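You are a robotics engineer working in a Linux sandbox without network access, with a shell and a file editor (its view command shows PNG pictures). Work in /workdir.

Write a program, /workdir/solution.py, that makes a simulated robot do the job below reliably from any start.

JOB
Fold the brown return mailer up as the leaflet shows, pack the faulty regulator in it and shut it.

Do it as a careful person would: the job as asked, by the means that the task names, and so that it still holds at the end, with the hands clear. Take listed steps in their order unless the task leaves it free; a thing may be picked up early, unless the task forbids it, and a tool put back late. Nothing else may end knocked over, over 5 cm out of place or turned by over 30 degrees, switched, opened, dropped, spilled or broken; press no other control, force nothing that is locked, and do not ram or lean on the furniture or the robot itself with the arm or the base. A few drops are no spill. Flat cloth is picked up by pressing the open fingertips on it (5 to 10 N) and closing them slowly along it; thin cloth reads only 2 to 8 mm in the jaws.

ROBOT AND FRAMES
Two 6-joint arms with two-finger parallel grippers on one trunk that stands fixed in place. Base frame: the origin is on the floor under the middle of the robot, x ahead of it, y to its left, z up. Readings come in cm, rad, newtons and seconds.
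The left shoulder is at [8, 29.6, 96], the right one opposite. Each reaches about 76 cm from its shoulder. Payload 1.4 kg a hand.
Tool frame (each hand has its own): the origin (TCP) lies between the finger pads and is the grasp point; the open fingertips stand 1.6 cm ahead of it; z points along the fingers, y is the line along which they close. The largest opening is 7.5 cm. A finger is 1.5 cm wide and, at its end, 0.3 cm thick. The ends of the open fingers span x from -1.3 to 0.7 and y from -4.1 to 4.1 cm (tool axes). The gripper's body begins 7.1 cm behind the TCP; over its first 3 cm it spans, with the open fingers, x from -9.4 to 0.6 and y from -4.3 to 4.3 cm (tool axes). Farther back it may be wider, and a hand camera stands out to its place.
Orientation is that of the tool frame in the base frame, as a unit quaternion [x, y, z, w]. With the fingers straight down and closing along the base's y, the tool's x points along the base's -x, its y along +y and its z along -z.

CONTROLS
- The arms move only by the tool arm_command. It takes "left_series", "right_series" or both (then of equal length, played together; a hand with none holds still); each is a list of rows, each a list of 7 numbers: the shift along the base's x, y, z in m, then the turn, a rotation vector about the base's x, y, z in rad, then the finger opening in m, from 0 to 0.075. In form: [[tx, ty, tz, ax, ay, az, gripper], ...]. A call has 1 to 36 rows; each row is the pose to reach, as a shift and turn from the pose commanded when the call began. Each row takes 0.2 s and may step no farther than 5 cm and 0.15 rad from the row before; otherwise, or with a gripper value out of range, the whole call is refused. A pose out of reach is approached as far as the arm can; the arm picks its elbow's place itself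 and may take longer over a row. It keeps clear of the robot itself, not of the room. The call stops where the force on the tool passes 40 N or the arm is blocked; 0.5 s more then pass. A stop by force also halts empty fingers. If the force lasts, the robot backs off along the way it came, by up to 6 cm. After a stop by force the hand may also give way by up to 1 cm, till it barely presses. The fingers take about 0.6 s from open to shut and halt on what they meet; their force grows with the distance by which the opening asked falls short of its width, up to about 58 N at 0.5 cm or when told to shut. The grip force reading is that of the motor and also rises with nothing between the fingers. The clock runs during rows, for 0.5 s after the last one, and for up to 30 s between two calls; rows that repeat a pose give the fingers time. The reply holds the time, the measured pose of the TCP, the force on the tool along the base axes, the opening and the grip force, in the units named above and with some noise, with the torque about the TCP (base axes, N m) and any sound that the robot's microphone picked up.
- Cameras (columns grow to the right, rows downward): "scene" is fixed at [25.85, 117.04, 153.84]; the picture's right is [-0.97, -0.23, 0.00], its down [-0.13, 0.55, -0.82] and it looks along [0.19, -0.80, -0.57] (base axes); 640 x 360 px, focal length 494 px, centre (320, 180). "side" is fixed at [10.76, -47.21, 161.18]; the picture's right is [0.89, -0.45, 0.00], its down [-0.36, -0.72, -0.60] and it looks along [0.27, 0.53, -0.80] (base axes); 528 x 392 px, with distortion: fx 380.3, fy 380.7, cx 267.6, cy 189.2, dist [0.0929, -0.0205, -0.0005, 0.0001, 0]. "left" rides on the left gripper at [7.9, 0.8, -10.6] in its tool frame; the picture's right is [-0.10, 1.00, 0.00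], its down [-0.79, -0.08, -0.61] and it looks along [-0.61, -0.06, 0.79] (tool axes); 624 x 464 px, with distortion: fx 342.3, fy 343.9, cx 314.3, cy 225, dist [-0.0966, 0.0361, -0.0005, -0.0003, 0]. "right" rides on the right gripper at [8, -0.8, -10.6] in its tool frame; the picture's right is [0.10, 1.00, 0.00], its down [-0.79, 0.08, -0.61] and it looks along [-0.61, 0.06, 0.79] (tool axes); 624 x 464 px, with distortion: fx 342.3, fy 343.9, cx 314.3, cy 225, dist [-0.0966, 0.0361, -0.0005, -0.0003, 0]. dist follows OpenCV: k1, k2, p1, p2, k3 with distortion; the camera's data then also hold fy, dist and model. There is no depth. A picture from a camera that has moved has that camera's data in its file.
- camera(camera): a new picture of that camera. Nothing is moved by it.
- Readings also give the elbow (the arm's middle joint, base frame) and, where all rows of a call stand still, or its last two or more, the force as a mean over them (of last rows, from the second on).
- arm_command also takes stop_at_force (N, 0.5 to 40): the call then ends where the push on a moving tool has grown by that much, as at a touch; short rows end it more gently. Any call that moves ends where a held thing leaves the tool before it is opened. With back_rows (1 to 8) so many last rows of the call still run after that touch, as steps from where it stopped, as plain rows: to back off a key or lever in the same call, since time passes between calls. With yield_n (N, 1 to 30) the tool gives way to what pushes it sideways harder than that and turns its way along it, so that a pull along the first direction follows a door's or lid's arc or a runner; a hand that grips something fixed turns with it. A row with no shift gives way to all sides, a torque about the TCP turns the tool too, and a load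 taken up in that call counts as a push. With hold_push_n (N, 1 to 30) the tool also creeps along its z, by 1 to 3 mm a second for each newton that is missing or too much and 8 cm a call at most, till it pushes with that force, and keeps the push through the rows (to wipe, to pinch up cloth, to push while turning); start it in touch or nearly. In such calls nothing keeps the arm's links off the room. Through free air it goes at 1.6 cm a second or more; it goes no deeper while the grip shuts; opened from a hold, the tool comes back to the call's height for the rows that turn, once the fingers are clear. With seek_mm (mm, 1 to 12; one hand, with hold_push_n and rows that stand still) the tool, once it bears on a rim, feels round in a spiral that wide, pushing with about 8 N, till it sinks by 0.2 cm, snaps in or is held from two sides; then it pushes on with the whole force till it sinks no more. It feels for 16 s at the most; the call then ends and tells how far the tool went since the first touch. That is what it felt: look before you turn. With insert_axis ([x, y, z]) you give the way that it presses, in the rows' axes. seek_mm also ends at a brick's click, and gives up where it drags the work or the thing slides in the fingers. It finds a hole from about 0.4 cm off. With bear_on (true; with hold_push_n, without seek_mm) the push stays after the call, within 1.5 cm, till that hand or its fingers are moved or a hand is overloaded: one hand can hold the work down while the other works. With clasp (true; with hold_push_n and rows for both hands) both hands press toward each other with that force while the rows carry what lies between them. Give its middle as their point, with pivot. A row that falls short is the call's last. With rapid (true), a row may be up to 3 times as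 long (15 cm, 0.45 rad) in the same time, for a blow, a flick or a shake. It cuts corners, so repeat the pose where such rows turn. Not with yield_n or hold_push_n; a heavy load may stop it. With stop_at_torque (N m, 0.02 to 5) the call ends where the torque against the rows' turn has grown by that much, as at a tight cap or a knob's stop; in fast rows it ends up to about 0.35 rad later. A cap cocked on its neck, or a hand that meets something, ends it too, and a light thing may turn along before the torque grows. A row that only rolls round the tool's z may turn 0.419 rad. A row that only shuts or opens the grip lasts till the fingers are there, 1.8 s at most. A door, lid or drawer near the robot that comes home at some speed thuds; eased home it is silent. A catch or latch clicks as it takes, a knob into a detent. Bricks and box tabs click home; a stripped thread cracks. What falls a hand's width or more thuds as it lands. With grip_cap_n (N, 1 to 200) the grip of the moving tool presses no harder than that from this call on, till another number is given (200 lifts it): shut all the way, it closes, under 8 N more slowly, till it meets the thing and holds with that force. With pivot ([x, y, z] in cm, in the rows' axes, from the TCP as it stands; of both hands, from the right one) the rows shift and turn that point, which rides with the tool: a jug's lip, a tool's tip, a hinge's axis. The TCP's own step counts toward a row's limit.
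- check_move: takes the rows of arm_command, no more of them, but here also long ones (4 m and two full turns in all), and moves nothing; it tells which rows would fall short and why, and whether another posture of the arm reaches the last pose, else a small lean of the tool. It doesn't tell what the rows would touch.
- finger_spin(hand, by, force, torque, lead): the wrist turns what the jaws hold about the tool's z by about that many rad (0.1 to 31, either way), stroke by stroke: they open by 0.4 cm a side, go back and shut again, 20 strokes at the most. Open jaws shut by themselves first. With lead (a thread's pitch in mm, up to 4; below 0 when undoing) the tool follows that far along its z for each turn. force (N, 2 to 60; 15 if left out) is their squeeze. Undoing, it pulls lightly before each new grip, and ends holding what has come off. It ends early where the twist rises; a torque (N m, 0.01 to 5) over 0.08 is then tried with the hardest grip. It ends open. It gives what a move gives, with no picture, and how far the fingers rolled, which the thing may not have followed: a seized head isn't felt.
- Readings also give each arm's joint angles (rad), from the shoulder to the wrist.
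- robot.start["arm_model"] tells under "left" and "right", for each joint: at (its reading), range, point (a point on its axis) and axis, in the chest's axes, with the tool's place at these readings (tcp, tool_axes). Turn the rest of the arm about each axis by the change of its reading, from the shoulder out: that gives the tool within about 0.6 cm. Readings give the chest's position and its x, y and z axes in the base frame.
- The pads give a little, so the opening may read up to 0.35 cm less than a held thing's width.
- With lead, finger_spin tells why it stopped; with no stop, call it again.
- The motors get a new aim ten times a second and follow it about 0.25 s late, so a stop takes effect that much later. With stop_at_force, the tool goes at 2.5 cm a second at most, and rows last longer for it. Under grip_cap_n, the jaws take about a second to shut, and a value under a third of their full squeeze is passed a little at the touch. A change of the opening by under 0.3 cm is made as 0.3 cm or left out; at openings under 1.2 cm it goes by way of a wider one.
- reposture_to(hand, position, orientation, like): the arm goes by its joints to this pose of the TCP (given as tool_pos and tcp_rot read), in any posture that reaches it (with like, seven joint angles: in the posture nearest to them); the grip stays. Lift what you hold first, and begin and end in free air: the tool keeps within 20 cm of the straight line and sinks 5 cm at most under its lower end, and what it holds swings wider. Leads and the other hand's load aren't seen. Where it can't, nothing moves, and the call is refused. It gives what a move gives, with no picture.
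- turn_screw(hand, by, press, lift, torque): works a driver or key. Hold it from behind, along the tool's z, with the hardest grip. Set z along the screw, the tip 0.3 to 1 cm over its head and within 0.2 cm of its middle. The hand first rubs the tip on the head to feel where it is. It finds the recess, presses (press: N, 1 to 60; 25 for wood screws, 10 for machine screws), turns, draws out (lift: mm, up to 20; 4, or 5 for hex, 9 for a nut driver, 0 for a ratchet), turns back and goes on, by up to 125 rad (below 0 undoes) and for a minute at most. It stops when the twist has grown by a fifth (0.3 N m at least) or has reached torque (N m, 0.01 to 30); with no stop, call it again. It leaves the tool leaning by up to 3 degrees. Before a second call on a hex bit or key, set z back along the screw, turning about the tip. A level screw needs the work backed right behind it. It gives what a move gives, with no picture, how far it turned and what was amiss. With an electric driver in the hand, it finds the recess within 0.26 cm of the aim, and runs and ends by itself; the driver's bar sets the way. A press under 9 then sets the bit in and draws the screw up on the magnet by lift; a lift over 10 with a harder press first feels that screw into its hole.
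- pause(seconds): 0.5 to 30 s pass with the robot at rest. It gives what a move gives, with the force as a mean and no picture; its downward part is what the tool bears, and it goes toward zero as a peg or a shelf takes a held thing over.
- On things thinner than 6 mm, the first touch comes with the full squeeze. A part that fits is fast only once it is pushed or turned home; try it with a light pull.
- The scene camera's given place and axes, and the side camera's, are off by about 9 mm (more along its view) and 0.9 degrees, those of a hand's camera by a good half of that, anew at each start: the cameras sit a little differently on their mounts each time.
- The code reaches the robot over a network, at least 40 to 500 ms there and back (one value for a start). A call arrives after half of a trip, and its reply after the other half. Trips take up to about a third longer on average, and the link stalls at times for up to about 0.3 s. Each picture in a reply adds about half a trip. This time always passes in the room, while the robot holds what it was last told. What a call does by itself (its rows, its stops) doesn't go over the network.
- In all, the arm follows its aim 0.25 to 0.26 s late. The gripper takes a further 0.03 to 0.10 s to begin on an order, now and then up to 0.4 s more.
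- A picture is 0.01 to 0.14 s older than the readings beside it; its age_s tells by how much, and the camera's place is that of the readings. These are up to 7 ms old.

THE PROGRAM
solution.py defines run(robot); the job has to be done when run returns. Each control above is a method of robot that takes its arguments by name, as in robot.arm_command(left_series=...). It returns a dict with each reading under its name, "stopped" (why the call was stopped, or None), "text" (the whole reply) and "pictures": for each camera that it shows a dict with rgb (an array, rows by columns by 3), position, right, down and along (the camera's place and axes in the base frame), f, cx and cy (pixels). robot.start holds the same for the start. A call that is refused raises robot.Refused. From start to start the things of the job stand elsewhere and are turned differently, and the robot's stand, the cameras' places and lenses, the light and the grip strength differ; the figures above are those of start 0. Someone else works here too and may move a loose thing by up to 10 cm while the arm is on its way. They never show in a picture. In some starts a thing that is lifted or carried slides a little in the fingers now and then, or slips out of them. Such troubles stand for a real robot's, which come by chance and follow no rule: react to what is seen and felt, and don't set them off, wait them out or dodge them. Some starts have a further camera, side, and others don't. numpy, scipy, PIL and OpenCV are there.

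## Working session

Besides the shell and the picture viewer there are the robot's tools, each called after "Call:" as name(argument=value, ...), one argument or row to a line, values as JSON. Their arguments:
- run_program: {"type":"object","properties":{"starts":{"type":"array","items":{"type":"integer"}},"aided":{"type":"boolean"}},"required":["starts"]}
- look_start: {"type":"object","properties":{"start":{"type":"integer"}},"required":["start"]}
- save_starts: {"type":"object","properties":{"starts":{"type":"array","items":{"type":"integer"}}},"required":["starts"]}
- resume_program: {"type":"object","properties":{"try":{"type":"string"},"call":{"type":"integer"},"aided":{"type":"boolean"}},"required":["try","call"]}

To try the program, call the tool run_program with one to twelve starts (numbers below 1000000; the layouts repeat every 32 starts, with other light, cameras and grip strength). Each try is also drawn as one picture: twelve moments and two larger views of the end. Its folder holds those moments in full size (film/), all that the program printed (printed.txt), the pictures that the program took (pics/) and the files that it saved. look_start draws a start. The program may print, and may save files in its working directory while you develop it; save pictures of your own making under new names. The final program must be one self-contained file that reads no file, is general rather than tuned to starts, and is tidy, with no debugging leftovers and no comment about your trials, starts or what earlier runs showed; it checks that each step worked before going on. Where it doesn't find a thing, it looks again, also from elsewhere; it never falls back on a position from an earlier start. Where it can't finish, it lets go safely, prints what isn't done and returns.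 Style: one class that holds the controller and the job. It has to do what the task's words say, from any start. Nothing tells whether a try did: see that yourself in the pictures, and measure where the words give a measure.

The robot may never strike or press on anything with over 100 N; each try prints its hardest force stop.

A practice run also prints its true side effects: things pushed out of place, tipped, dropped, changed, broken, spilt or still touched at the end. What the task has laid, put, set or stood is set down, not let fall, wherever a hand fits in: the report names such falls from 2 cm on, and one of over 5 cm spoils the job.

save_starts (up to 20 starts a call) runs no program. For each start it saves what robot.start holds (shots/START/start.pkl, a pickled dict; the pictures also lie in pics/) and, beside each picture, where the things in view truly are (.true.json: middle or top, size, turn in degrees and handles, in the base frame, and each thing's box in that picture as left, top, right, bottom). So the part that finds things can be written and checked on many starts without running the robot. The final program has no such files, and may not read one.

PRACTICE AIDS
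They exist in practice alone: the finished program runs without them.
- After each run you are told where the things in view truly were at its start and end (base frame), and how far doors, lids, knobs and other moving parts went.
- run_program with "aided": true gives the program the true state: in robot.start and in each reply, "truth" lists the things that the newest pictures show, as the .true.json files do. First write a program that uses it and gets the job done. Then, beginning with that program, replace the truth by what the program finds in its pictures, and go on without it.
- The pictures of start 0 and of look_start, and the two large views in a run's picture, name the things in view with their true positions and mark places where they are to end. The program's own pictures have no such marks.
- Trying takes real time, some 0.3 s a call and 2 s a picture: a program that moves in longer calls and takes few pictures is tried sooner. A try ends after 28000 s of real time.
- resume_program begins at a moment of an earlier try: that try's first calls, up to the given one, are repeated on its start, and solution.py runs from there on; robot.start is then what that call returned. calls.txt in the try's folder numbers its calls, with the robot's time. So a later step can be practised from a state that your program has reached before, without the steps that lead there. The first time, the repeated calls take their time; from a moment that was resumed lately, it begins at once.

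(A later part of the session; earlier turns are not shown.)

```bash
cd /workdir; cat src/arm.py; cat src/dev.py; cat dev/b.py dev/full.py
```

```text
STIFFNESS = np.array([250, 350, 250, 20, 22, 18.])
JOINTS = [0, 1, 3, 4, 5, 6]
ELBOW_STRAIGHT, SHOULDER_AHEAD, WRIST_LINK = 0.24, 2.0, 7.39
KNUCKLE = np.array([-4.4, 0, -16.64])
TIP = np.array([0.3, 0, 1.6])
MOUNTING_PLATE = np.array([[-12, -46, 77], [17, 46, 87]])
TILTS = np.array([(0, 0, 0)] + [rotz(way) @ (rad(tilt), 0, 0) for tilt in (4, 8, 12, 17, 22, 28) for way in range(0, 360, 30)])
PITCHES = np.outer(rad(np.arange(-28, 29, 4)), (0, 1, 0))
Pose = namedtuple('Pose', 'place turn opening point push', defaults=(0.0, TIP, np.zeros(3)))
# Balls that cover a finger (at no opening) and the rest of the hand: x, y, z in the tool frame and radius.
FINGER_BALLS = np.array([(-0.3, 0.15, 0.9, 0.7), (-0.8, 0.3, -0.7, 1.1), (-0.5, 0.6, -2.6, 1.2), (-2.9, 0.6, -2.6, 1.2),
                         (-0.7, 0.9, -5, 1.5), (-3.1, 0.9, -5, 1.5), (-5.5, 0.9, -5.2, 1.5), (-7.6, 0.9, -6, 1.2)])
FINGER_ENDS = 8
HAND_BALLS = np.array([(x, y, -9, 2.3) for x in (-7.4, -4.4, -1.4) for y in (-2.3, 2.3)]
                      + [(x, y, -7.9, 1) for x in (-8.6, -5.8, -3, -0.2) for y in (-3.7, 3.7)]
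                      + [(-4.4, 0, -13, 3.3), (-4.4, 0, -17, 3.6), (1.5, 0, -12.5, 1), (4.5, 0, -12, 1), (8.3, 0, -11.3, 2.1)])


class Hitch(Exception):
    """A step did not go as planned."""


class Unfinished(Exception):
    """A step failed at every attempt."""


class Arm:
    def start_arms(self, robot):
        self.robot, self.reply = robot, robot.start
        chest = np.array(self.reply['chest position'])
        self.arm = {}
        self.reply['arm_model'] = self.reply.get('arm_model') or MODEL  # DEV
        for hand, model in self.reply['arm_model'].items():
            self.arm[hand] = dict(at=np.array(model['at'])[JOINTS], range=np.array(model['range'])[JOINTS],
                                  point=np.array(model['point'])[JOINTS] + chest, axis=unit(np.array(model['axis'])[JOINTS]),
                                  tcp=np.array(model['tcp']) + chest,
                                  turn=Rotation.from_matrix(np.array(model['tool_axes']).T).as_matrix())
        self.aim = {hand: self.read(hand) for hand in HANDS}
        self.opening = {hand: self.reply[hand + '_width'] for hand in HANDS}
        self.obstacles, self.adrift, self.random = {'mounting plate': MOUNTING_PLATE}, set(HANDS), np.random.default_rng(0)
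        self.holder, self.clicks, self.attempt = None, 0, 0

    # ---- kinematics

    def read(self, hand):
        return np.array(self.reply[hand + '_tool_pos']), Rotation.from_quat(self.reply[hand + '_tcp_rot']).as_matrix()

    def joints(self, hand):
        return np.array(self.reply[hand + '_joint angles'])[JOINTS]

    def force(self, hand):
        return np.array(self.reply[hand + '_contact_force'])

    def forward(self, hand, q):
        """Place and turn of the tool, with the axis and a point of each joint."""
        arm, R, t, axes, points = self.arm[hand], np.eye(3), np.zeros(3), [], []
        for axis, point, angle in zip(arm['axis'], arm['point'], q - arm['at']):
            axes.append(R @ axis)
            points.append(R @ point + t)
            turn = rotv(axis * angle)
            t, R = t + R @ (point - turn @ point), R @ turn
        return R @ arm['tcp'] + t, R @ arm['turn'], np.array(axes), np.array(points)

    def inverse(self, hand, p, R):
        """Joint readings for true poses, and how far they stay from their ends (negative: out of reach)."""
        arm = self.arm[hand]
        base, shoulder, elbow, wrist, knuckle, _ = arm['point']
        upper, fore = np.linalg.norm(elbow - shoulder), np.linalg.norm(wrist - elbow)
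        out = p + R @ KNUCKLE - (*base[:2], shoulder[2])
        ahead, mirror = unit(out * (1, 1, 0)), np.sign(arm['axis'][0, 2])
        pitch = np.arctan2((R[..., 2] * ahead).sum(-1), R[..., 2, 2]) % (2 * np.pi)
        sway = np.arccos(np.clip(mirror * (R[..., 2] * np.cross(UP, ahead)).sum(-1), -1, 1))
        across = np.cos(pitch)[..., None] * ahead - np.sin(pitch)[..., None] * UP
        r = (out * ahead).sum(-1) - SHOULDER_AHEAD - WRIST_LINK * np.sin(pitch)
        h = out[..., 2] - WRIST_LINK * np.cos(pitch)
        bend = (r * r + h * h - upper ** 2 - fore ** 2) / (2 * upper * fore)
        crook = np.arccos(np.clip(bend, -1, 1))
        lift = np.arctan2(r, h) - np.arctan2(fore * np.sin(crook), upper + fore * np.cos(crook))
        q = np.stack([mirror * np.arctan2(ahead[..., 1], ahead[..., 0]), lift, crook + ELBOW_STRAIGHT, pitch - lift - crook - ELBOW_STRAIGHT,
                      sway, -mirror * np.arctan2((R[..., 1] * across).sum(-1), (R[..., 0] * across).sum(-1))], -1) - self.x[OFFSET[hand]]
        low, high = arm['range'].T
        return q, np.minimum(np.minimum(q - low, high - q).min(-1), 2 * (0.99 - bend))

    def misreading(self, hand, x):
        return x[OFFSET[hand]] + x[PLAY[hand]]

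    def tool(self, hand, x=None):
        """Where the tool truly is, by the estimate."""
        q, (p, R) = self.joints(hand), self.read(hand)
        before, after = self.forward(hand, q), self.forward(hand, q + self.misreading(hand, self.x if x is None else x))
        return p + after[0] - before[0], after[1] @ before[1].T @ R

    def aim_for(self, hand, p, R, point, push):
        """The pose to command so that this point of the tool is truly at p and pushes with that force."""
        q = self.inverse(hand, p - R @ point, R)[0]
        at, turn, axes, points = self.forward(hand, q + self.x[OFFSET[hand]])
        after = self.forward(hand, q - 0.7 * self.x[PLAY[hand]] + np.cross(axes, p - points) @ push / 100 / STIFFNESS)
        return p - R @ point + after[0] - at, after[1] @ turn.T @ R

    def plan(self, hand, poses, moving=None, pinch=False):
        """Commands for poses in the base frame, each tilted as little as keeps the arm within reach and clear.

        The crease named as moving, and all that it carries, is meant to be touched.
        A pinch keeps one tilt throughout, and that in the plane of the pads.
        """
        place, turn, opening, point, push = (np.array(column) for column in zip(*poses))
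        tilts = PITCHES if pinch else TILTS
        R = Rotation.from_rotvec(tilts).as_matrix()
        R = turn[:, None] @ R if pinch else R @ turn[:, None]
        q, margin = self.inverse(hand, place[:, None] - (R @ point[:, None, :, None])[..., 0], R)
        gap = self.clearance(hand, q.reshape(-1, 6), opening.max(), FINGER_ENDS, moving).reshape(margin.shape)
        cost = deg(np.linalg.norm(tilts, axis=1)) ** 2 / 30 + 400 * np.maximum(0.12 - margin, 0) + 8 * np.maximum(1 - gap, 0) ** 2
        change = deg(np.linalg.norm(tilts[:, None] - tilts, axis=-1)) ** 2 * (1000 if pinch else 0.25)
        for i in range(len(poses) - 1, 0, -1):
            cost[i - 1] += (cost[i] + change).min(1)
        chosen = [cost[0].argmin()]
        for row in cost[1:]:
            chosen.append((row + change[chosen[-1]]).argmin())
        picked = np.arange(len(poses)), chosen
        self.planned = deg(np.linalg.norm(tilts[chosen], axis=1)).max(), margin[picked].min(), gap[picked].min()  # DEV
        if self.planned[0] > 13 or self.planned[2] < 0: print('   plan', hand, moving, 'tilt %.0f margin %.2f gap %.1f' % self.planned, gap[picked].argmin(), len(poses))  # DEV
        if margin[picked].min() < 0.02:
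            raise Hitch('out of reach')
        return [(*self.aim_for(hand, place[i], R[i, k], point[i], push[i]), opening[i]) for i, k in enumerate(chosen)]

    # ---- free paths

    def balls(self, hand, postures, opening):
        """Centres (for each posture) and radii of the balls that cover an arm; the fingers come first."""
        arm, R, t, links = self.arm[hand], np.eye(3)[None], np.zeros((1, 3)), []
        for axis, point, angles in zip(arm['axis'], arm['point'], (postures - arm['at']).T):
            turn = Rotation.from_rotvec(np.outer(angles, axis)).as_matrix()
            t, R = t + (R @ (point - turn @ point)[..., None])[..., 0], R @ turn
            links.append((R, t))
        finger = FINGER_BALLS + (0, opening / 2, 0, 0)
        tool = np.vstack([np.stack([finger, finger * (1, -1, 1, 1)], 1).reshape(-1, 4), HAND_BALLS])
        _, _, elbow, wrist, knuckle, _ = arm['point']
        crook = 6 * unit(np.cross(wrist - elbow, arm['axis'][2]))
        parts = ((5, arm['tcp'] + tool[:, :3] @ arm['turn'].T, tool[:, 3]),
                 (3, np.array([knuckle + 2.5 * arm['axis'][4], (knuckle + wrist) / 2]), [4.4, 4]),
                 (2, np.linspace(wrist, elbow + crook, 6), np.linspace(4.3, 6, 6)))
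        centres = [points @ links[link][0].transpose(0, 2, 1) + links[link][1][:, None] for link, points, _ in parts]
        return np.concatenate(centres, 1), np.concatenate([radii for _, _, radii in parts])

    def clearance(self, hand, postures, opening, skip=0, moving=None):
        """For each posture, the arm's distance from the mailer, the furniture and the other arm."""
        centres, radii = self.balls(hand, postures + self.x[OFFSET[hand]], opening)
        centres, radii, other = centres[:, skip:], radii[skip:], other_hand(hand)
        others, other_radii = self.balls(other, self.joints(other)[None] + self.x[OFFSET[other]], self.opening[other])
        gaps = [centres[..., 2] - TABLE, distance_to_panels(panel_frames(self.x), centres, moving),
                (np.linalg.norm(centres[:, :, None] - others, axis=-1) - other_radii).min(-1) - 1]
        for low, high in self.obstacles.values():
            gaps.append(np.linalg.norm(centres - np.clip(centres, low, high), axis=-1))
        return (np.min(gaps, 0) - radii).min(1)

    def route(self, hand, goal, opening, margin=3.0):
        """Postures that lead to the goal through free air: the shortest way over random stations."""
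        start, (low, high) = self.joints(hand), self.arm[hand]['range'].T
        random, scale = self.random, np.array([45, 45, 30, 15, 15, 8.])
        stations = start + random.uniform(-0.1, 1.1, (160, 1)).clip(0, 1) * (goal - start)
        stations += random.uniform(0.15, 1, (160, 1)) * random.normal((0, -0.4, 0.1, -0.2, 0, 0), (.3, .3, .3, .35, .3, .2), (160, 6))
        stations = np.clip(stations, low + (0.1, 0.1, 0.5, 0.1, 0.1, 0.1), high - 0.1)
        stations = np.vstack([start, goal, stations[self.clearance(hand, stations, opening) > margin][:60]])
        length = np.linalg.norm((stations[:, None] - stations) * scale, axis=-1) + 3
        tight, cost, checked = self.clearance(hand, stations[:2], opening), length.copy(), set()
        while True:
            came_from = dijkstra(cost, indices=1, return_predecessors=True)[1]
            path = [0]
            while path[-1] != 1:
                path.append(came_from[path[-1]])
            fresh = {(min(a, b), max(a, b)) for a, b in zip(path, path[1:])} - checked
            if not fresh or len(checked) > 400:
                return stations[path]
            for a, b in fresh:
                postures = np.linspace(stations[a], stations[b], int(length[a, b] / 1.5) + 2)
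                from_ends = np.linalg.norm((postures[:, None] - stations[:2]) * scale, axis=-1)
                wanted = np.minimum(margin, (tight - 0.3 + 0.15 * from_ends).min(1))
                cost[a, b] = cost[b, a] = length[a, b] + 30 * np.maximum(wanted - self.clearance(hand, postures, opening), 0).sum()
            checked |= fresh

    # ---- motion

    def call(self, control, **arguments):
        self.reply = {**self.reply, **getattr(self.robot, control)(**arguments)}
        self.clicks += sum(line.count('click') for line in self.reply['text'].splitlines() if line.startswith('heard'))
        self.note(control, arguments)  # DEV

    def wait(self, seconds):
        self.call('pause', seconds=seconds)

    def rows(self, hand, way, step, turn):
        (p0, R0), g0, rows = self.aim[hand], self.opening[hand], []
        for p1, R1, g1 in way:
            p1, R1, g1 = p0 if p1 is None else p1, R0 if R1 is None else R1, g0 if g1 is None else g1
            swing = logr(R1 @ R0.T)
            count = int(max(1, np.ceil(np.linalg.norm(p1 - p0) / step), np.ceil(np.linalg.norm(swing) / turn)))
            rows += [(p0 + (p1 - p0) * s, rotv(swing * s) @ R0, g0 + (g1 - g0) * s) for s in np.arange(1, count + 1) / count]
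            p0, R0, g0 = p1, R1, g1
        return rows

    def go(self, ways, step=3.0, turn=0.13, carrying=False, **options):
        """Lead each hand through its list of (place, turn, opening); card that slips off a finger is no reason to stop."""
        series = {hand: self.rows(hand, way, step, turn) for hand, way in ways.items()}
        count = max(map(len, series.values()))
        series = {hand: [rows[int(np.ceil((i + 1) * len(rows) / count)) - 1] for i in range(count)] for hand, rows in series.items()}
        for first in range(0, count, 36):
            call = {}
            for hand, rows in series.items():
                p0, R0 = self.aim[hand]
                call[hand + '_series'] = [[*((p - p0) / 100).tolist(), *logr(R @ R0.T).tolist(), float(np.clip(g, 0, 7.5)) / 100]
                                          for p, R, g in rows[first:first + 36]]
            self.call('arm_command', **call, **options)
            stopped = self.reply['stopped'] or ''
            short = stopped or 'out of reach' in self.reply['text']
            wanted = {hand: series[hand][first:] if hand in series else [(*self.aim[hand], self.opening[hand])] for hand in HANDS}
            for hand in HANDS:
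                if hand in series and not short:
                    p, R, self.opening[hand] = wanted[hand][:36][-1]
                    self.aim[hand] = p, R
                elif hand in series or stopped:
                    self.aim[hand], self.opening[hand] = self.read(hand), self.reply[hand + '_width']
                    self.adrift.add(hand)
            self.restate()  # DEV
            if 'left the tool' in stopped and not carrying:
                row = int(re.search(r'row (\d+)', stopped)[1])
                return self.go({hand: way[row:] or way[-1:] for hand, way in wanted.items()}, step + 0.1, turn + 0.005, **options)
            if short:
                raise Hitch(stopped or 'a hand fell short of its aim')

    def move(self, hand, *way, **options):
        self.go({hand: way}, **options)

    def insist(self, hand, pose, most=1.5):
        """Make up for what the soft joints give under load, by no more than so far."""
        begin = self.aim[hand][0]
        for _ in range(3):
            p, R = self.tool(hand)
            miss = pose.place - p - R @ pose.point
            if np.linalg.norm(miss) < 0.15:
                return
            shift = self.aim[hand][0] + miss - begin
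            self.move(hand, (begin + shift * min(1, most / np.linalg.norm(shift)), None, None))

    def travel(self, hand, target, **options):
        """Go to the target round whatever is in the way. After a stop, the commanded pose is named anew there."""
        p, R, opening = target
        opening = self.opening[hand] if opening is None else opening
        stations, way = self.route(hand, self.inverse(hand, p, R)[0] + self.x[OFFSET[hand]], max(opening, self.opening[hand])), []
        for a, b in zip(stations, stations[1:]):
            fine = [self.forward(hand, q)[:2] for q in np.linspace(a, b, 12)]
            need = max(max(np.linalg.norm(u[0] - v[0]) / 4, np.linalg.norm(logr(u[1] @ v[1].T)) / 0.125) for u, v in zip(fine, fine[1:]))
            way += [(*self.forward(hand, q)[:2], None) for q in np.linspace(a, b, int(11 * need) + 2)[1:]]
        way = [(p1, R1, None if i < 2 else opening) for i, (p1, R1, _) in enumerate(way[:-1])] + [(p, R, opening)]
        self.move(hand, *way, step=4.5, turn=0.14, **options)
        if hand in self.adrift:
            self.call('reposture_to', hand=hand, position=p.tolist(), orientation=Rotation.from_matrix(R).as_quat().tolist(),
                      like=self.reply[hand + '_joint angles'])
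            self.adrift.remove(hand)
            self.restate()  # DEV
import pickle
np.set_printoptions(precision=2, suppress=True, linewidth=170)
TRUE={'front wall':'front','back wall':'back','lid':'lid','tuck flap':'tuck'}
for _w,_s in (('left','L'),('right','R')):
    TRUE.update({_w+' outer wall':'outer'+_s,_w+' wall top':'top'+_s,_w+' inner wall':'inner'+_s,_w+' lid wing':'wing'+_s,_w+' front ear':'frontear'+_s,_w+' back ear':'backear'+_s})
def true_state(truth):
    ang={TRUE[t['name'][20:]]:t['now'] for t in truth or [] if 'now' in t and t['name'][20:] in TRUE}
    m=[t for t in truth or [] if t['name']=='brown return mailer']; pose=None
    if m:
        pose=np.r_[m[0]['centre'],m[0]['yaw'],m[0]['tilt']]
        if m[0]['tilt']==0:
            ys=[]
            for t in truth:
                k=TRUE.get(t['name'][20:])
                if k in('outerL','outerR','front','back') or (k in('topL','topR','innerL','innerR','lid','tuck')):
                    a=AXIS[PANEL[k]]; ys.append(wrap(deg(np.arctan2(t['axis'][1],t['axis'][0])-np.arctan2(a[1],a[0]))-pose[3]))
            if ys: pose[3]+=np.clip(np.median(ys),-.5,.5)
    return pose,ang
class Dev:
    n=0; stage=0; last={}; truth=None; seen=(0,0); found=None; surprise=0; PEEK=True
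    def start_dev(self):
        self.log=[]
        if 'RESUME' in globals():
            self.__dict__.update(pickle.loads(RESUME)); self.stage_count=0; self.truth=[]; self.stage=globals().get('STAGE',self.stage)
    def state(self): return pickle.dumps({k:v for k,v in self.__dict__.items() if k not in('log','robot','reply','arm','truth')})
    def note(self,control,args):
        self.n+=1; r=self.reply; kw={}
        if control=='camera':
            self.truth=r.get('truth'); kw=dict(cam=args['camera'],tag='',pic=r['pictures'][args['camera']],truth=self.truth)
        else:
            extra=[l for l in r['text'].split('\n') if not l.startswith(('left_','right_','clock','chest')) and 'joints allow' not in l and 'stops so far' not in l]
            if extra: print('  #%d'%self.n,[l[:110] for l in extra])
        import sys; f=sys._getframe(); st=[]
        while f: st.append(f.f_code.co_name); f=f.f_back
        self.log.append(dict(kind='pic' if kw else 'move',n=self.n,state=self.state(),stack=st[2:8],r={k:v for k,v in r.items() if k not in('pictures','arm_model')},**kw))
    def restate(self):
        if self.log: self.log[-1]['state']=self.state()
    def save(self): pickle.dump(self.log,open('log.pkl','wb'))
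    def changes(self,ang):
        ch={k:ang[k] for k in PANEL if k in ang and abs(ang[k]-self.last.get(k,0))>2.5}; self.last=dict(self.last,**ch)
        return ' '.join('%s %.0f'%kv for kv in ch.items())
    def peek(self,cam):
        if not self.PEEK or self.truth is None: return
        self.call('camera',camera=cam); pose,ang=true_state(self.truth); self.log[-1]['tag']='peek'
        print('#%d peek'%self.n,cam[0],'' if pose is None or not pose[4] else 'tilt %d'%pose[4],self.changes(ang),'F',rotv([0,0,-self.x[5]])@self.force(cam),'w',self.reply[cam+'_width']); self.restate()
    def trouble(self):
        import traceback,sys
        print('   at #%d'%self.n,'>'.join(f.name for f in traceback.extract_tb(sys.exc_info()[2])[1:]))
    def compare(self,cam,guesses):
        pose,ang=true_state(self.truth); s=''
        if pose is not None:
            s='err(%.1f %.1f %.1f)%s '%(self.x[0]-pose[0],self.x[1]-pose[1],wrap(deg(self.x[5])-pose[3]),' t%d'%pose[4] if pose[4] else '')
        s+=self.changes(ang)+' | '+' '.join('%s%s=%.0f'%(k,'' if abs(self.angle(k)-ang.get(k,self.angle(k)))<6 else '!(%.0f)'%ang[k],self.angle(k)) for k in list(PANEL)[1:] if k in guesses or abs(self.angle(k)-ang.get(k,self.angle(k)))>6)
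        print('#%d'%self.n,cam[0],'(%.1f %.1f %.0f)'%(*self.x[:2],deg(self.x[5])),s,'%d/%d s%.0f'%(*self.seen,self.surprise),'' if self.found is None else 'f%.2f'%self.found[1]); self.found=None; self.restate()
    def compare_regulator(self):
        t=[t for t in self.truth or [] if 'faulty' in t['name'] and 'centre' in t]
        print('#%d reg'%self.n,self.regulator*(1,1,57.3),np.array(self.label),t and (t[0]['centre'],t[0]['yaw'],t[0]['tilt'])); self.restate()
    def inB(self,p): return rotv([0,0,-self.x[5]])@(p-np.r_[self.x[:2],TABLE])
    def achieve(self,task,work,done=None,creases=()):
        self.stage_count=getattr(self,'stage_count',0)+1
        if self.stage_count<self.stage: return
        self.stage=self.stage_count
        Job.achieve(self,task,work,done,creases)
class X(Dev,Job,Arm,See):
    def __init__(self,robot):
        self.start_arms(robot); self.start_estimate(); self.start_dev()
"""b.py exp.py [RUN CALL]: build solution.py from src + experiment, optionally with the state of an earlier try"""
import sys,pickle,glob
d=pickle.load(open('/workdir/shots/0/start.pkl','rb'))
src='MODEL=%r\n'%d['arm_model']
if len(sys.argv)>2:
    r=sorted(glob.glob('/workdir/runs/%s*'%sys.argv[2]))[-1]
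    e=[e for e in pickle.load(open(r+'/log.pkl','rb')) if e['n']==int(sys.argv[3])][0]
    src+='RESUME=%r\n'%e['state']; print(r,e['kind'],e['r']['clock'])
if len(sys.argv)>4: src+='STAGE=%s\n'%sys.argv[4]
src+=''.join(open('/workdir/src/'+f).read()+'\n' for f in ['geo.py','arm.py','see.py','job.py','dev.py'])+open('/workdir/dev/'+sys.argv[1]).read()
compile(src,'s','exec'); open('/workdir/solution.py','w').write(src)
def run(robot):
    c=X(robot)
    try: c.do_job()
    finally: c.save()
```

```bash
cd /workdir; cat src/see.py
```

```text
PLAY_SIZE = rad(np.array([.15, .15, .15, .4, .5, .5]))
CAMERA, SIGHT = np.array([8, 0, -10.6]), unit([-0.35, 0, 0.94])
EDGE_PLACES = np.arange(16, 44, 0.5)
LABEL_HEIGHT = TABLE + 3.1
FINGER_CORNER = np.array([[0.7, -3.87, 1.4], [0.7, 3.87, 1.4]])


def lattice(*axes):
    return np.stack(np.meshgrid(*axes, indexing='ij'), -1).reshape(-1, len(axes))


def sample(image, pixels):
    """The image at these pixels (rows by columns by 2), 0 outside it."""
    return cv2.remap(image, *np.moveaxis(pixels.astype(np.float32), -1, 0), cv2.INTER_LINEAR)


def find_fingertip(rgb, pixel, reach=36, zoom=4):
    """The topmost point of the dark finger near this pixel, if the ground behind it is bright."""
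    u, v = np.round(pixel).astype(int)
    patch = rgb[v - reach:v + reach + 10, u - reach:u + reach, 0].astype(np.float32)
    patch = cv2.resize(patch, None, fx=zoom, fy=zoom, interpolation=cv2.INTER_CUBIC)
    ground, finger = np.median(patch[:reach * zoom // 2]), np.percentile(patch[-10 * zoom:], 15)
    if ground < finger * 1.6 + 15:
        return None
    mask = (patch < (ground + finger) / 2).astype(np.uint8)
    mask = cv2.morphologyEx(mask, cv2.MORPH_OPEN, cv2.getStructuringElement(cv2.MORPH_ELLIPSE, (15, 15)))
    count, labels, stats, _ = cv2.connectedComponentsWithStats(mask)
    if count < 2:
        return None
    ys, xs = np.nonzero(labels == 1 + stats[1:, 4].argmax())
    if ys.min() < 2:
        return None
    return np.array([xs[ys < ys.min() + 3 * zoom].mean() + .5, ys.min()]) / zoom - .5 + (u - reach, v - reach)


class See:
    def start_estimate(self):
        self.x = np.zeros(STATES)
        spread = np.full(STATES, rad(0.1))
        self.x[2], spread[:3] = TABLE + CARD / 2, 0.05
        for hand in HANDS:
            spread[OFFSET[hand]], spread[PLAY[hand]] = rad(np.array([.6, .6, .8, 2, 2, 2])), PLAY_SIZE
            spread[MOUNT[hand]] = [.3, .3, .3, .008, .008, .008]
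        self.P = np.diag(spread ** 2)
        self.seen_from = {hand: self.joints(hand) for hand in HANDS}
        self.edge, self.edge_votes, self.grey = 22.0, np.zeros(len(EDGE_PLACES)), {}
        self.tray = self.regulator = None

    def expect(self, index, value, spread):
        """Forget what was known of these states and take a new guess."""
        index = np.atleast_1d(np.arange(STATES)[index])
        self.P[index, :] = self.P[:, index] = 0
        self.P[index, index] = np.square(spread)
        if value is not None:
            self.x[index] = value

    def loosen(self, index, spread):
        self.P[index, index] += np.square(spread)

    def view(self, pic, x=None):
        """Turn and place of a picture's camera, and its shift and turn for each state."""
        hand, x, J = pic['camera'], self.x if x is None else x, np.zeros((6, STATES))
        if hand not in HANDS:
            return given_view(pic), J
        (R, t), (p0, R0), (p1, R1) = given_view(pic), self.read(hand), self.tool(hand, x)
        mount = x[MOUNT[hand]]
        t = p1 + R1 @ (R0.T @ (t - p0) + mount[:3])
        _, _, axes, points = self.forward(hand, self.joints(hand) + self.misreading(hand, x))
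        J[:, OFFSET[hand]] = J[:, PLAY[hand]] = np.vstack([np.cross(axes, t - points).T, axes.T])
        J[:, MOUNT[hand]] = np.kron(np.eye(2), R1)
        return (R1 @ rotv(mount[3:]) @ R0.T @ R, t), J

    def bare_table(self, view, rays):
        """Which rays meet the table where only the mailer can lie."""
        spot = view[1][:2] + rays[:, :2] * (TABLE - view[1][2]) / np.minimum(rays[:, 2:], -1e-3)
        bare = (spot[:, 0] > self.edge + 1) & (spot[:, 0] < self.edge + 42) & (spot[:, 1] > -35) & (spot[:, 1] < 62)
        return bare if self.tray is None else bare & (np.linalg.norm(spot - self.tray[:2], axis=1) > 12)

    def develop(self, camera, pic):
        """Add maps of how brown and how bright each pixel is, where an arm hides things, and what is surely card (1) or not (-1)."""
        pic = dict(pic, camera=camera)
        height, width = pic['rgb'].shape[:2]
        smooth = cv2.GaussianBlur(pic['rgb'].astype(np.float32), (0, 0), 0.7) + 6
        brown, bright = np.log(smooth[..., 0] / smooth[..., 2]), np.log(smooth.mean(2))
        view, pixels = self.view(pic)[0], lattice(np.arange(4, height, 8), np.arange(4, width, 8))[:, ::-1]
        rays = rays_of(pic, view, pixels)
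        bare = self.bare_table(view, rays)
        bright -= np.percentile(bright, 85)
        tint, light = brown[4::8, 4::8].ravel(), bright[4::8, 4::8].ravel()
        table = bare & (light > -0.6) & (tint < self.grey.get(camera, 9) + 0.15)
        if table.sum() > 100:
            self.grey[camera] = np.median(tint[table & (tint < np.percentile(tint[table], 20) + 0.12)])
        brown -= self.grey.get(camera, 0.2)
        hidden = ((bright < -0.72) & (brown < 0.18)) | (bright < -1.45)
        hidden = cv2.dilate(cv2.morphologyEx(hidden.astype(np.uint8), cv2.MORPH_OPEN, np.ones((7, 7), np.uint8)), np.ones((5, 5), np.uint8))
        for hand in HANDS:
            centres, radii = self.balls(hand, self.joints(hand)[None] + self.x[OFFSET[hand]], 0)
            for centre, radius in zip(centres[0, -6:], radii[-6:]):
                depth = (centre - view[1]) @ view[0][:, 2]
                if hand != camera and depth > 8:
                    cv2.circle(hidden, np.round(project(pic, view, centre)).astype(int), int(radius * pic['f'] / depth), 1, -1)
        bare = cv2.resize(bare.reshape(-1, len(range(4, width, 8))).astype(np.float32), (width, height))
        card = np.minimum(np.clip((brown - 0.19) / 0.1, -1, 1), bare) * (1 - hidden)
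        return dict(pic, brown=brown, bright=bright, hidden=hidden.astype(np.float32), card=card, pixels=pixels)

    def search(self, pic, middle, reach, swing):
        """The stand near this one at which the mailer's outline best parts card from table, and the share of it that does."""
        view, x = self.view(pic)[0], self.x.copy()
        for step, turn, gap in ((2, 8, 1.3), (0.5, 2, 0.6)):
            x[STAND] = middle
            frames = panel_frames(x)
            inside, outside = (carry(frames, RIM_PANEL, RIM_POINT + side * gap * RIM_NORMAL) for side in (-1, 1))
            clear = np.flatnonzero(np.isinf(cast(frames, view[1], outside - view[1]).min(1)))[::3]
            probes = np.vstack([inside[clear], outside[clear]])
            flat = (probes[:, :2] - middle[:2]) @ rotv(middle[2] * UP)[:2, :2]
            changes = lattice(*(np.arange(-most, most + 0.01, by) for most, by in ((reach, step), (reach, step), (swing, turn))))
            stands, scores = middle + changes * (1, 1, rad(1)), []
            for some in np.array_split(stands, len(stands) // 2000 + 1):
                points = np.dstack([stood(some, flat), np.tile(probes[:, 2], (len(some), 1))])
                scores.append(sample(pic['card'], project(pic, view, points)) @ np.repeat([0.5, -0.5], len(clear)) / len(clear))
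            scores = np.concatenate(scores)
            best = (scores - 0.002 * np.linalg.norm(changes / (step, step, turn), axis=1)).argmax()
            middle, reach, swing = stands[best], 2, 8
        return middle, scores[best]

    def overlap(self, pic, x):
        """How many of the picture's cells agree with this estimate as to where card is, and how many don't."""
        view, card = self.view(pic, x)[0], pic['card'][4::8, 4::8].ravel()
        sure = np.abs(card) > 0.5
        covered = np.isfinite(cast(panel_frames(x), view[1], rays_of(pic, view, pic['pixels'])[sure]).min(1, initial=np.inf))
        return (covered & (card[sure] > 0)).sum(), (covered != (card[sure] > 0)).sum()

    def edge_model(self, pic, view, frames, x):
        """The edges that should show: panel, point on the blank, way across in the picture, and what lies either side."""
        count = len(RIM_PANEL)
        panel, fold, face = np.tile(RIM_PANEL, 2), np.tile(RIM_FOLD, 2), np.repeat([1., -1.], count)
        local, outward = np.tile(RIM_POINT, (2, 1)) + face[:, None] * UP * CARD / 2, np.tile(RIM_NORMAL, (2, 1))
        point, out = carry(frames, panel, local), carry(frames, panel, outward, False)
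        normal = frames[0][panel, :, 2] * face[:, None]
        sight = unit(view[1] - point)
        face_shows = (normal * sight).sum(1) > 0.08
        pixel = project(pic, view, point)
        height, width = pic['rgb'].shape[:2]
        depth = (point - view[1]) @ view[0][:, 2]
        cut_width = (out * sight).sum(1) * CARD * pic['f'] / np.maximum(depth, 1)
        keep = np.where(face_shows, (cut_width < 0.7) | (cut_width > 1.5), cut_width > 0.7)
        keep &= ~fold | ((face < 0) & (x[5 + panel] > rad(55)))
        keep &= (depth > 3) & (np.abs(pixel - (width / 2, height / 2)) < (width / 2 - 4, height / 2 - 4)).all(1)
        panel, fold, local, point, out, normal, pixel, face_shows, cut_width = (
            a[keep] for a in (panel, fold, local, point, out, normal, pixel, face_shows, cut_width))
        along = project(pic, view, point + 0.02 * np.cross(normal, out)) - pixel
        across = unit(along[:, ::-1] * (1, -1) + 1e-12)
        inward = np.where(face_shows[:, None], out, normal)
        across *= np.sign(((pixel - project(pic, view, point - 0.02 * inward)) * across).sum(1))[:, None]
        hits = cast(frames, view[1], point - view[1])
        hits[np.arange(len(panel)), panel] = np.inf
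        seen = hits.min(1, initial=np.inf) > 0.995
        backed = np.zeros(len(panel), bool)
        for reach in (1.5, 4) if len(panel) else ():
            rays = rays_of(pic, view, pixel + reach * across)
            backed |= np.isfinite(cast(frames, view[1], rays).min(1)) | ~self.bare_table(view, rays)
        # kind 0: face | table, 1: face | cut, 2: cut | table, 3: cut | other, 4: face | other
        both = face_shows & (cut_width > 1.5)
        kind = np.where(fold, 4 * (both | backed), np.where(both, 1, np.where(face_shows, 4 * backed, 2 + backed)))
        return panel[seen], local[seen], pixel[seen], across[seen], kind[seen]

    def edge_rows(self, pic, view, J_view, frames, x, panel, local, across):
        """The edges' pixels, and how far each state moves them across."""
        point = carry(frames, panel, local)
        pixel = project(pic, view, point)
        slope = np.stack([((project(pic, view, point + e * 1e-3) - pixel) * across).sum(1) for e in np.eye(3)], 1) * 1e3
        J = -np.c_[slope, np.cross(point - view[1], slope)] @ J_view
        J[:, POSE] = np.c_[slope, np.cross(point - x[:3], slope)]
        every = np.arange(1, len(PANELS))
        axes, pivots = carry(frames, every, AXIS[1:], False), carry(frames, every, PIVOT[1:])
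        J[:, CREASES] = CHAIN[panel] * (np.cross(axes, point[:, None] - pivots) * slope[:, None]).sum(2)
        return pixel, J

    def edge_strength(self, pic, pixel, across, kind, offsets):
        """How much the picture looks like each edge at these offsets across it (0 to 1), and where it is hidden."""
        def at(name, shift):
            pixels = pixel[:, None] + (offsets + shift)[None, :, None] * across[:, None]
            return sample(pic[name], np.clip(pixels, 0, np.array(pic[name].shape[::-1]) - 1))
        fades, lightens = at('brown', -1.5) - at('brown', 1.5), at('bright', 1.2) - at('bright', -1.2)
        bare, card = np.clip((0.35 - at('brown', 3.5)) / 0.15, 0, 1), np.clip((at('brown', -3) - 0.12) / 0.12, 0, 1)
        strength = np.choose(kind[:, None], [fades / 0.25 * bare * card, -lightens / 0.4 * card,
                                             (lightens / 0.5 + np.maximum(fades, 0) / 0.6) * bare,
                                             lightens / 0.4, np.hypot(lightens, fades) / 0.3 * card])
        hidden = np.maximum(at('hidden', -2), at('hidden', 2)) > 0.1
        return np.where(hidden, 0, np.tanh(np.maximum(strength, 0))), hidden

    def support(self, pic, x, slack=3):
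        """How well the picture bears out this estimate."""
        _, _, *edges = self.edge_model(pic, self.view(pic, x)[0], panel_frames(x), x)
        score = -0.3 * self.overlap(pic, x)[1]
        if len(edges[0]):
            strength, hidden = self.edge_strength(pic, *edges, np.arange(-slack, slack + 1.))
            score += (strength.max(1) - 0.3)[~hidden.any(1)].sum()
        return score

    def fit(self, pic, x, rounds=(24, 16, 10, 6, 4, 3)):
        """Pull the estimate, beginning at x, onto the picture's edges."""
        x, prior = x.copy(), np.linalg.inv(self.P)
        information = prior
        for widest in rounds:
            (view, J_view), frames = self.view(pic, x), panel_frames(x)
            panel, local, pixel, across, kind = self.edge_model(pic, view, frames, x)
            if len(panel) < 5:
                break
            _, J = self.edge_rows(pic, view, J_view, frames, x, panel, local, across)
            reach = np.clip(3 * np.sqrt(((J @ self.P) * J).sum(1)), 3, widest)
            offsets = np.arange(-widest - .5, widest + .6, 0.5)
            strength, _ = self.edge_strength(pic, pixel, across, kind, offsets)
            a, b, c = strength[:, :-2], strength[:, 1:-1], strength[:, 2:]
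            peak = np.where((b >= a) & (b > c) & (b > 0.2) & (np.abs(offsets[1:-1]) <= reach[:, None]), b, 0)
            where = offsets[1:-1] + 0.25 * np.clip((a - c) / np.minimum(a - 2 * b + c, -1e-6), -1, 1)
            change = np.zeros(STATES)
            for share in (0.6, 0.4, 0.3, 0.25):
                width = np.maximum(reach * share, 0.9)
                miss = where - (J @ change)[:, None]
                vote = peak ** 2 * np.exp(-0.5 * (miss / width[:, None]) ** 2)
                total = vote.sum(1) + 1e-9
                weight = total / (total + 0.15) / (1.6 * width) ** 2
                information = prior + J.T @ (J * weight[:, None])
                change = np.linalg.solve(information, J.T @ (weight * (vote * where).sum(1) / total) - prior @ (x - self.x))
            x += change
        return x, information

    def seat_camera(self, hand, pic):
        """Refine the camera's seat by where the open fingertips show."""
        def pixels(x):
            p, R = self.tool(hand, x)
            return project(pic, self.view(pic, x)[0], p + FINGER_CORNER @ R.T)
        expected = pixels(self.x)
        found = [find_fingertip(pic['rgb'], pixel) for pixel in expected]
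        if any(tip is None for tip in found):
            return False
        H = np.zeros((4, STATES))
        for i in range(STATES)[MOUNT[hand]]:
            H[:, i] = (pixels(self.x + 1e-4 * np.eye(STATES)[i]) - expected).ravel() / 1e-4
        miss, S = (np.array(found) - expected).ravel(), H @ self.P @ H.T + 1.5 ** 2 * np.eye(4)
        if miss @ np.linalg.solve(S, miss) > 20:
            return False
        gain = np.linalg.solve(S, H @ self.P).T
        self.x, self.P = self.x + gain @ miss, self.P - gain @ H @ self.P
        return True

    def moved_on(self, hand):
        """The joints' play is only partly what it was at the last look."""
        q = self.joints(hand)
        kept = np.ones(STATES)
        kept[PLAY[hand]] = 0.85 * np.exp(-np.linalg.norm(q - self.seen_from[hand]) / 0.8)
        self.seen_from[hand] = q
        self.x, self.P = self.x * kept, self.P * np.outer(kept, kept)
        self.P[PLAY[hand], PLAY[hand]] += np.diag((1 - kept[PLAY[hand]] ** 2) * PLAY_SIZE ** 2)

    def scan(self, pic, x, name, guess):
        """Try a crease at every angle, with some favour for the one expected."""
        x, angles = x.copy(), np.r_[guess, np.arange(-36, 125, 6)]
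        scores = []
        for angle in angles:
            x[crease(name)] = rad(angle)
            scores.append(self.support(pic, x, 5) - min(((angle - guess) / 8) ** 2, 8))
        return rad(angles[np.argmax(scores)])

    def track(self, pic, guesses, stand, least=0):
        """Fit the estimate to a hand's picture, beginning at this stand; False if that doesn't come out right."""
        before, begin = (self.x.copy(), self.P.copy()), self.x.copy()
        begin[STAND] += change_of(self.x[STAND], stand)
        if guesses:
            begin[STAND] = self.fit(pic, begin)[0][STAND]
        for name, guess in guesses.items():
            begin[crease(name)] = self.scan(pic, begin, name, guess)
            self.expect(crease(name), begin[crease(name)], rad(5))
        x, information = self.fit(pic, begin)
        self.surprise = (x - self.x) @ np.linalg.solve(self.P, x - self.x)  # DEV
        if (x - self.x) @ np.linalg.solve(self.P, x - self.x) > 40:
            self.expect(STAND, begin[STAND], (1.5, 1.5, rad(4)))
            x, information = self.fit(pic, begin)
        right, wrong = self.overlap(pic, x)
        self.seen = right, wrong  # DEV
        good = wrong < 40 + 0.2 * right and right >= least
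        self.x, self.P = (x, np.linalg.inv(information)) if good else before
        return good

    def update(self, pic, guesses, reach=0, swing=0, touched=True):
        """Take in a hand's picture, first searching so far around; the guesses are for creases that have just been worked."""
        self.moved_on(pic['camera'])
        if touched:
            self.loosen(STAND, vec(0.3, 0.3, rad(1)))
            self.loosen(np.arange(STATES)[CREASES], np.where(np.abs(self.x[CREASES]) > 0.1, rad(1), rad(0.1)))
        for name, guess in guesses.items():
            self.expect(crease(name), rad(guess), rad(20))
        if not reach and self.track(pic, guesses, self.x[STAND]):
            return True
        stand, score = self.search(pic, self.x[STAND], reach or 12, swing or 32)
        self.found = stand * (1, 1, 57.3), score  # DEV
        return score > (0.3 if swing > 90 else 0.1) and self.track(pic, guesses, stand, 150)

    def picture(self, camera):
        self.call('camera', camera=camera)
        return self.develop(camera, self.reply['pictures'][camera])

    def look(self, hand, **guesses):
        found = self.update(self.picture(hand), guesses)
        self.compare(hand, guesses)  # DEV
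        if not found:
            raise Hitch('the mailer is not as expected')

    def look_from_afar(self, hand, target, distance=34, swing=0, pitch=8, roll=0):
        """Point a hand's camera at a place, as nearly from this side and distance as the arm can."""
        out = target[:2] - self.arm[hand]['point'][0, :2]
        changes = lattice([0, -20, 20, -40, 40], np.arange(0, 50, 7), [0, -15, 15], [0, -5, 5, 10])
        views = changes[np.argsort(np.linalg.norm(changes / (2, 1, 1, 0.4), axis=1))] + (swing, pitch, roll, distance)
        R = np.array([down(deg(np.arctan2(out[1], out[0])) + view[0], *view[1:3]) for view in views])
        p = target - R @ CAMERA - views[:, 3:] * (R @ SIGHT)
        q, margin = self.inverse(hand, p, R)
        usable = np.flatnonzero((margin > 0.2) & (self.clearance(hand, q, 7.5) > 3))
        if not len(usable):
            raise Hitch('no place to look from')
        self.travel(hand, (*self.aim_for(hand, p[usable[0]], R[usable[0]], np.zeros(3), np.zeros(3)), 7.5))
        return self.picture(hand)

    def note_table_edge(self, pic):
        """Count for each x of EDGE_PLACES along how much of it the picture shows table ahead and something else behind."""
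        spots = lattice(EDGE_PLACES, np.arange(-36, 56), [TABLE]).reshape(len(EDGE_PLACES), -1, 3)
        table = np.clip((0.25 - pic['brown']) / 0.1, -1, 1) * (1 - pic['hidden'])
        ahead, behind = (sample(table, project(pic, self.view(pic)[0], spots + (shift, 0, 0))) for shift in (1, -1))
        clear = inland((spots[..., :2] - self.x[:2]) @ rotv(self.x[5] * UP)[:2, :2]) == 0
        self.edge_votes += (np.maximum(np.minimum(ahead, -behind), 0) * clear).sum(1)
        if self.tray is None and self.edge_votes.max() > 5:
            self.edge = EDGE_PLACES[np.convolve(self.edge_votes, [1, 2, 3, 2, 1], 'same').argmax()]

    def find_label(self, pic):
        """The regulator's middle and the way of its axis, by the red label on its top; None if that doesn't show."""
        red, green, blue = np.moveaxis(np.log(cv2.GaussianBlur(pic['rgb'].astype(np.float32), (0, 0), 1) + 6), -1, 0)
        mask = cv2.morphologyEx((red + blue - 2 * green > 0.25).astype(np.uint8), cv2.MORPH_CLOSE, np.ones((5, 5), np.uint8))
        count, labels, stats, _ = cv2.connectedComponentsWithStats(mask)
        view = self.view(pic)[0]
        for i in 1 + np.argsort(-stats[1:, 4])[:8]:
            rays = rays_of(pic, view, np.argwhere(labels == i)[:, ::-1])
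            spots = view[1][:2] + rays[:, :2] * (LABEL_HEIGHT - view[1][2]) / np.minimum(rays[:, 2:], -1e-3)
            middle, (variances, axes) = spots.mean(0), np.linalg.eigh(np.cov(spots.T, bias=True))
            width, length = np.sqrt(12 * np.maximum(variances, 0))
            self.label = width, length  # DEV
            if self.edge < middle[0] < self.edge + 48 and abs(middle[1]) < 55 and 0.7 < width < 2 and 1.5 < length < 3.2:
                return np.r_[middle, np.arctan2(axes[1, 1], axes[0, 1])]
        return None
```

```bash
cd /workdir; cat src/geo.py
```

```text
import re
from collections import namedtuple

import numpy as np
import cv2
from scipy.sparse.csgraph import dijkstra
from scipy.spatial.transform import Rotation

HANDS = ('left', 'right')
TABLE = 74.0
CARD = 0.27
UP = np.array([0., 0., 1.])
rad, deg = np.radians, np.degrees


def other_hand(hand):
    return HANDS[1 - HANDS.index(hand)]


def vec(*v):
    return np.array(v, float)


def unit(v):
    v = np.asarray(v, float)
    return v / np.linalg.norm(v, axis=-1, keepdims=True)


def rotv(v):
    return cv2.Rodrigues(np.asarray(v, float))[0]


def logr(R):
    return Rotation.from_matrix(R).as_rotvec()


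def rotz(degrees):
    return rotv([0, 0, rad(degrees)])


def wrap(degrees):
    return (degrees + 180) % 360 - 180


def down(heading=0, pitch=0, roll=0):
    """Fingers down, the hand's camera behind them; pitch tips them ahead, roll to the left."""
    return rotz(heading) @ rotv([rad(roll), 0, 0]) @ rotv([0, -rad(pitch), 0]) @ np.diag([-1., 1, -1])


def build_panels():
    """The blank's panels: name, parent, a point of the crease, the way from it, corners.

    A corner's third number is 1 where the side that begins there is a cut edge.
    """
    panels = [('floor', None, (0, 0), (1, 0), [(-9.33, -5.65, 0), (9.33, -5.65, 0), (9.33, 5.65, 0), (-9.33, 5.65, 0)]),
              ('front', 'floor', (0, -5.645), (0, -1),
               [(-9, -5.645, 0), (-9, -10.95, 1), (-1.1, -10.95, 0), (1.1, -10.95, 1), (9, -10.95, 0), (9, -5.645, 0)]),
              ('back', 'floor', (0, 5.645), (0, 1), [(-9, 5.645, 0), (9, 5.645, 0), (9, 10.965, 0), (-9, 10.965, 0)]),
              ('lid', 'back', (0, 10.965), (0, 1), [(-8.2, 10.965, 0), (8.2, 10.965, 0), (8.2, 21.92, 0), (-8.2, 21.92, 0)]),
              ('tuck', 'lid', (0, 21.92), (0, 1),
               [(-7.9, 21.92, 0), (7.9, 21.92, 1), (7.9, 24.7, 1), (7.4, 26.1, 1), (6, 26.6, 1), (-6, 26.6, 1),
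                (-7.4, 26.1, 1), (-7.9, 24.7, 1)])]
    for side, s in (('L', -1), ('R', 1)):
        half = [('outer', 'floor', 9.327, [(9.327, -5.7, 1), (14.63, -5.7, 0), (14.63, 5.7, 1), (9.327, 5.7, 0)]),
                ('top', 'outer' + side, 14.63, [(14.63, -5.35, 1), (15.305, -5.35, 0), (15.305, 5.35, 1), (14.63, 5.35, 0)]),
                ('inner', 'top' + side, 15.305, [(15.305, -5.35, 1), (20.5, -5.25, 1), (20.5, 5.25, 1), (15.305, 5.35, 0)]),
                ('wing', 'lid', 8.2, [(8.2, 11.1, 0), (8.5, 11.1, 1), (10, 12.1, 1), (11.5, 13.7, 1), (12.6, 15.6, 1),
                                      (12.6, 19.7, 1), (8.2, 21.33, 0)])]
        for wall, t in (('front', -1), ('back', 1)):
            ear = [(9, 5.9, 1), (13.8, 5.9, 0), (14.1, 6.2, 1), (14.1, 9.3, 1), (11.7, 10.7, 1), (9, 10.7, 0)]
            half.append((wall + 'ear', wall, 9.0, [(x, t * y, c) for x, y, c in ear]))
        panels += [(name + side, parent, (s * at, 0), (s, 0), [(s * x, y, c) for x, y, c in corners])
                   for name, parent, at, corners in half]
    return panels


PANELS = build_panels()
PANEL = {p[0]: i for i, p in enumerate(PANELS)}
PARENT = [PANEL.get(p[1]) for p in PANELS]
PIVOT = np.array([(*p[2], 0) for p in PANELS], float)
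AXIS = np.cross([(*p[3], 0) for p in PANELS], UP)
CORNERS = [np.array(p[4], float) for p in PANELS]


def sides_of(corners):
    """Start, end, outward normal and kind of each side of a convex polygon."""
    a = np.c_[corners[:, :2], np.zeros(len(corners))]
    b = np.roll(a, -1, 0)
    n = unit(np.cross(b - a, UP))
    return a, b, n * np.sign(((a - a.mean(0)) * n).sum(1))[:, None], corners[:, 2]


def build_slabs():
    """Each panel as the planes (normals, offsets) that bound it."""
    slabs = []
    for corners in CORNERS:
        a, _, n, _ = sides_of(corners)
        slabs.append((np.vstack([n, UP, -UP]), np.r_[(a * n).sum(1), CARD / 2, CARD / 2]))
    return slabs


def build_rim(step=0.4):
    """Points along the cut edges and the creases: panel, place on the flat blank, outward normal, whether on a crease."""
    rim = []
    for i, corners in enumerate(CORNERS[1:], 1):
        for a, b, n, cut in zip(*sides_of(corners)):
            fold = np.abs(np.cross([a - PIVOT[i], b - PIVOT[i]], AXIS[i])).max() < 0.01
            count = int(np.linalg.norm(b - a) / step) * int(cut or fold)
            for t in (np.arange(count) + .5) / max(count, 1):
                p = a + t * (b - a) + 0.1 * fold * n
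                if not (abs(p[0]) > 20.4 and 1.8 < abs(p[1]) < 4.1):
                    rim.append((i, p, n, fold))
    return [np.array(column) for column in zip(*rim)]


def build_chain():
    """chain[i, j]: crease j carries panel i."""
    chain = np.eye(len(PANELS))
    for i in range(1, len(PANELS)):
        chain[i] += chain[PARENT[i]]
    return chain[:, 1:]


SLABS, CHAIN = build_slabs(), build_chain()
RIM_PANEL, RIM_POINT, RIM_NORMAL, RIM_FOLD = build_rim()

# The estimate: the floor's place and turn, the creases, and for each arm its joints' offsets,
# their play in the present posture and the seat of its camera.
POSE, CREASES, STAND = slice(0, 6), slice(6, 22), [0, 1, 5]
OFFSET = {'left': slice(22, 28), 'right': slice(40, 46)}
PLAY = {'left': slice(28, 34), 'right': slice(46, 52)}
MOUNT = {'left': slice(34, 40), 'right': slice(52, 58)}
STATES = 58


def crease(name):
    return 5 + PANEL[name]


def panel_frames(x):
    """Turn and shift of every panel from the flat blank to the base frame."""
    Rs, ts = [rotv([x[3], x[4], 0]) @ rotv([0, 0, x[5]])], [x[:3]]
    for i in range(1, len(PANELS)):
        R, up = rotv(AXIS[i] * x[5 + i]), PARENT[i]
        Rs.append(Rs[up] @ R)
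        ts.append(Rs[up] @ (PIVOT[i] - R @ PIVOT[i]) + ts[up])
    return np.array(Rs), np.array(ts)


def carry(frames, panel, points, shift=True):
    return np.einsum('nij,nj->ni', frames[0][panel], points) + (frames[1][panel] if shift else 0)


def cast(frames, origin, rays):
    """For each ray and panel, the multiple of the ray at which it enters that panel."""
    hits = np.full((len(rays), len(PANELS)), np.inf)
    for i, (normals, offsets) in enumerate(SLABS):
        normals = normals @ frames[0][i].T
        along = rays @ normals.T
        at = (offsets - normals @ (origin - frames[1][i])) / np.where(np.abs(along) < 1e-9, 1e-9, along)
        enter = np.where(along < 0, at, 0).max(1)
        hit = enter < np.where(along < 0, np.inf, at).min(1)
        hits[hit, i] = enter[hit]
    return hits


def distance_to_panels(frames, points, moving=None):
    """A lower bound of each point's distance from the nearest panel that the moving crease doesn't carry."""
    nearest = np.full(points.shape[:-1], np.inf)
    for (normals, offsets), R, t, creases in zip(SLABS, *frames, CHAIN):
        if moving == 'floor' or moving and creases[PANEL[moving] - 1]:
            continue
        beyond = np.maximum((points - t) @ (R @ normals.T) - offsets, 0)
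        nearest = np.minimum(nearest, np.hypot(beyond[..., :-2].max(-1), beyond[..., -2:].max(-1)))
    return nearest


def project(pic, view, points):
    R, t = view
    local = (points - t) @ R
    z = np.maximum(local[..., 2], 1e-2)
    x, y = local[..., 0] / z, local[..., 1] / z
    if 'dist' in pic:
        k1, k2, p1, p2 = pic['dist'][:4]
        r2 = np.minimum(x * x + y * y, 2)
        f = 1 + k1 * r2 + k2 * r2 * r2
        xy = np.clip(x * y, -2, 2)
        x, y = x * f + 2 * p1 * xy + p2 * r2, y * f + 2 * p2 * xy + p1 * r2
    return np.stack([pic['f'] * x + pic['cx'], pic.get('fy', pic['f']) * y + pic['cy']], -1)


def rays_of(pic, view, pixels):
    K = np.array([[pic['f'], 0, pic['cx']], [0, pic.get('fy', pic['f']), pic['cy']], [0, 0, 1]])
    flat = cv2.undistortPoints(np.asarray(pixels, float).reshape(-1, 1, 2), K, np.asarray(pic.get('dist', np.zeros(5)), float))
    return np.c_[flat[:, 0], np.ones(len(flat))] @ view[0].T


def given_view(pic):
    return Rotation.from_matrix(np.array([pic['right'], pic['down'], pic['along']]).T).as_matrix(), np.array(pic['position'], float)



def build_inland():
    """The flat blank as a map, four cells to the centimetre, of the distance from its outline."""
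    chart = np.zeros((256, 256), np.uint8)
    for corners in CORNERS:
        cv2.fillConvexPoly(chart, np.round(corners[:, :2] * 4 + 128).astype(np.int32), 1)
    return cv2.distanceTransform(cv2.morphologyEx(chart, cv2.MORPH_CLOSE, np.ones((3, 3), np.uint8)), cv2.DIST_L2, 5) / 4


INLAND = build_inland()


def inland(points):
    cells = np.clip(np.round(points * 4).astype(int) + 128, 0, 255)
    return INLAND[cells[..., 1], cells[..., 0]]


def stood(stands, points):
    """Flat points as they lie for each stand (x, y, turn)."""
    place = (points @ (1, 1j)) * np.exp(1j * stands[..., 2, None]) + (stands[..., :2] @ (1, 1j))[..., None]
    return np.stack([place.real, place.imag], -1)
```

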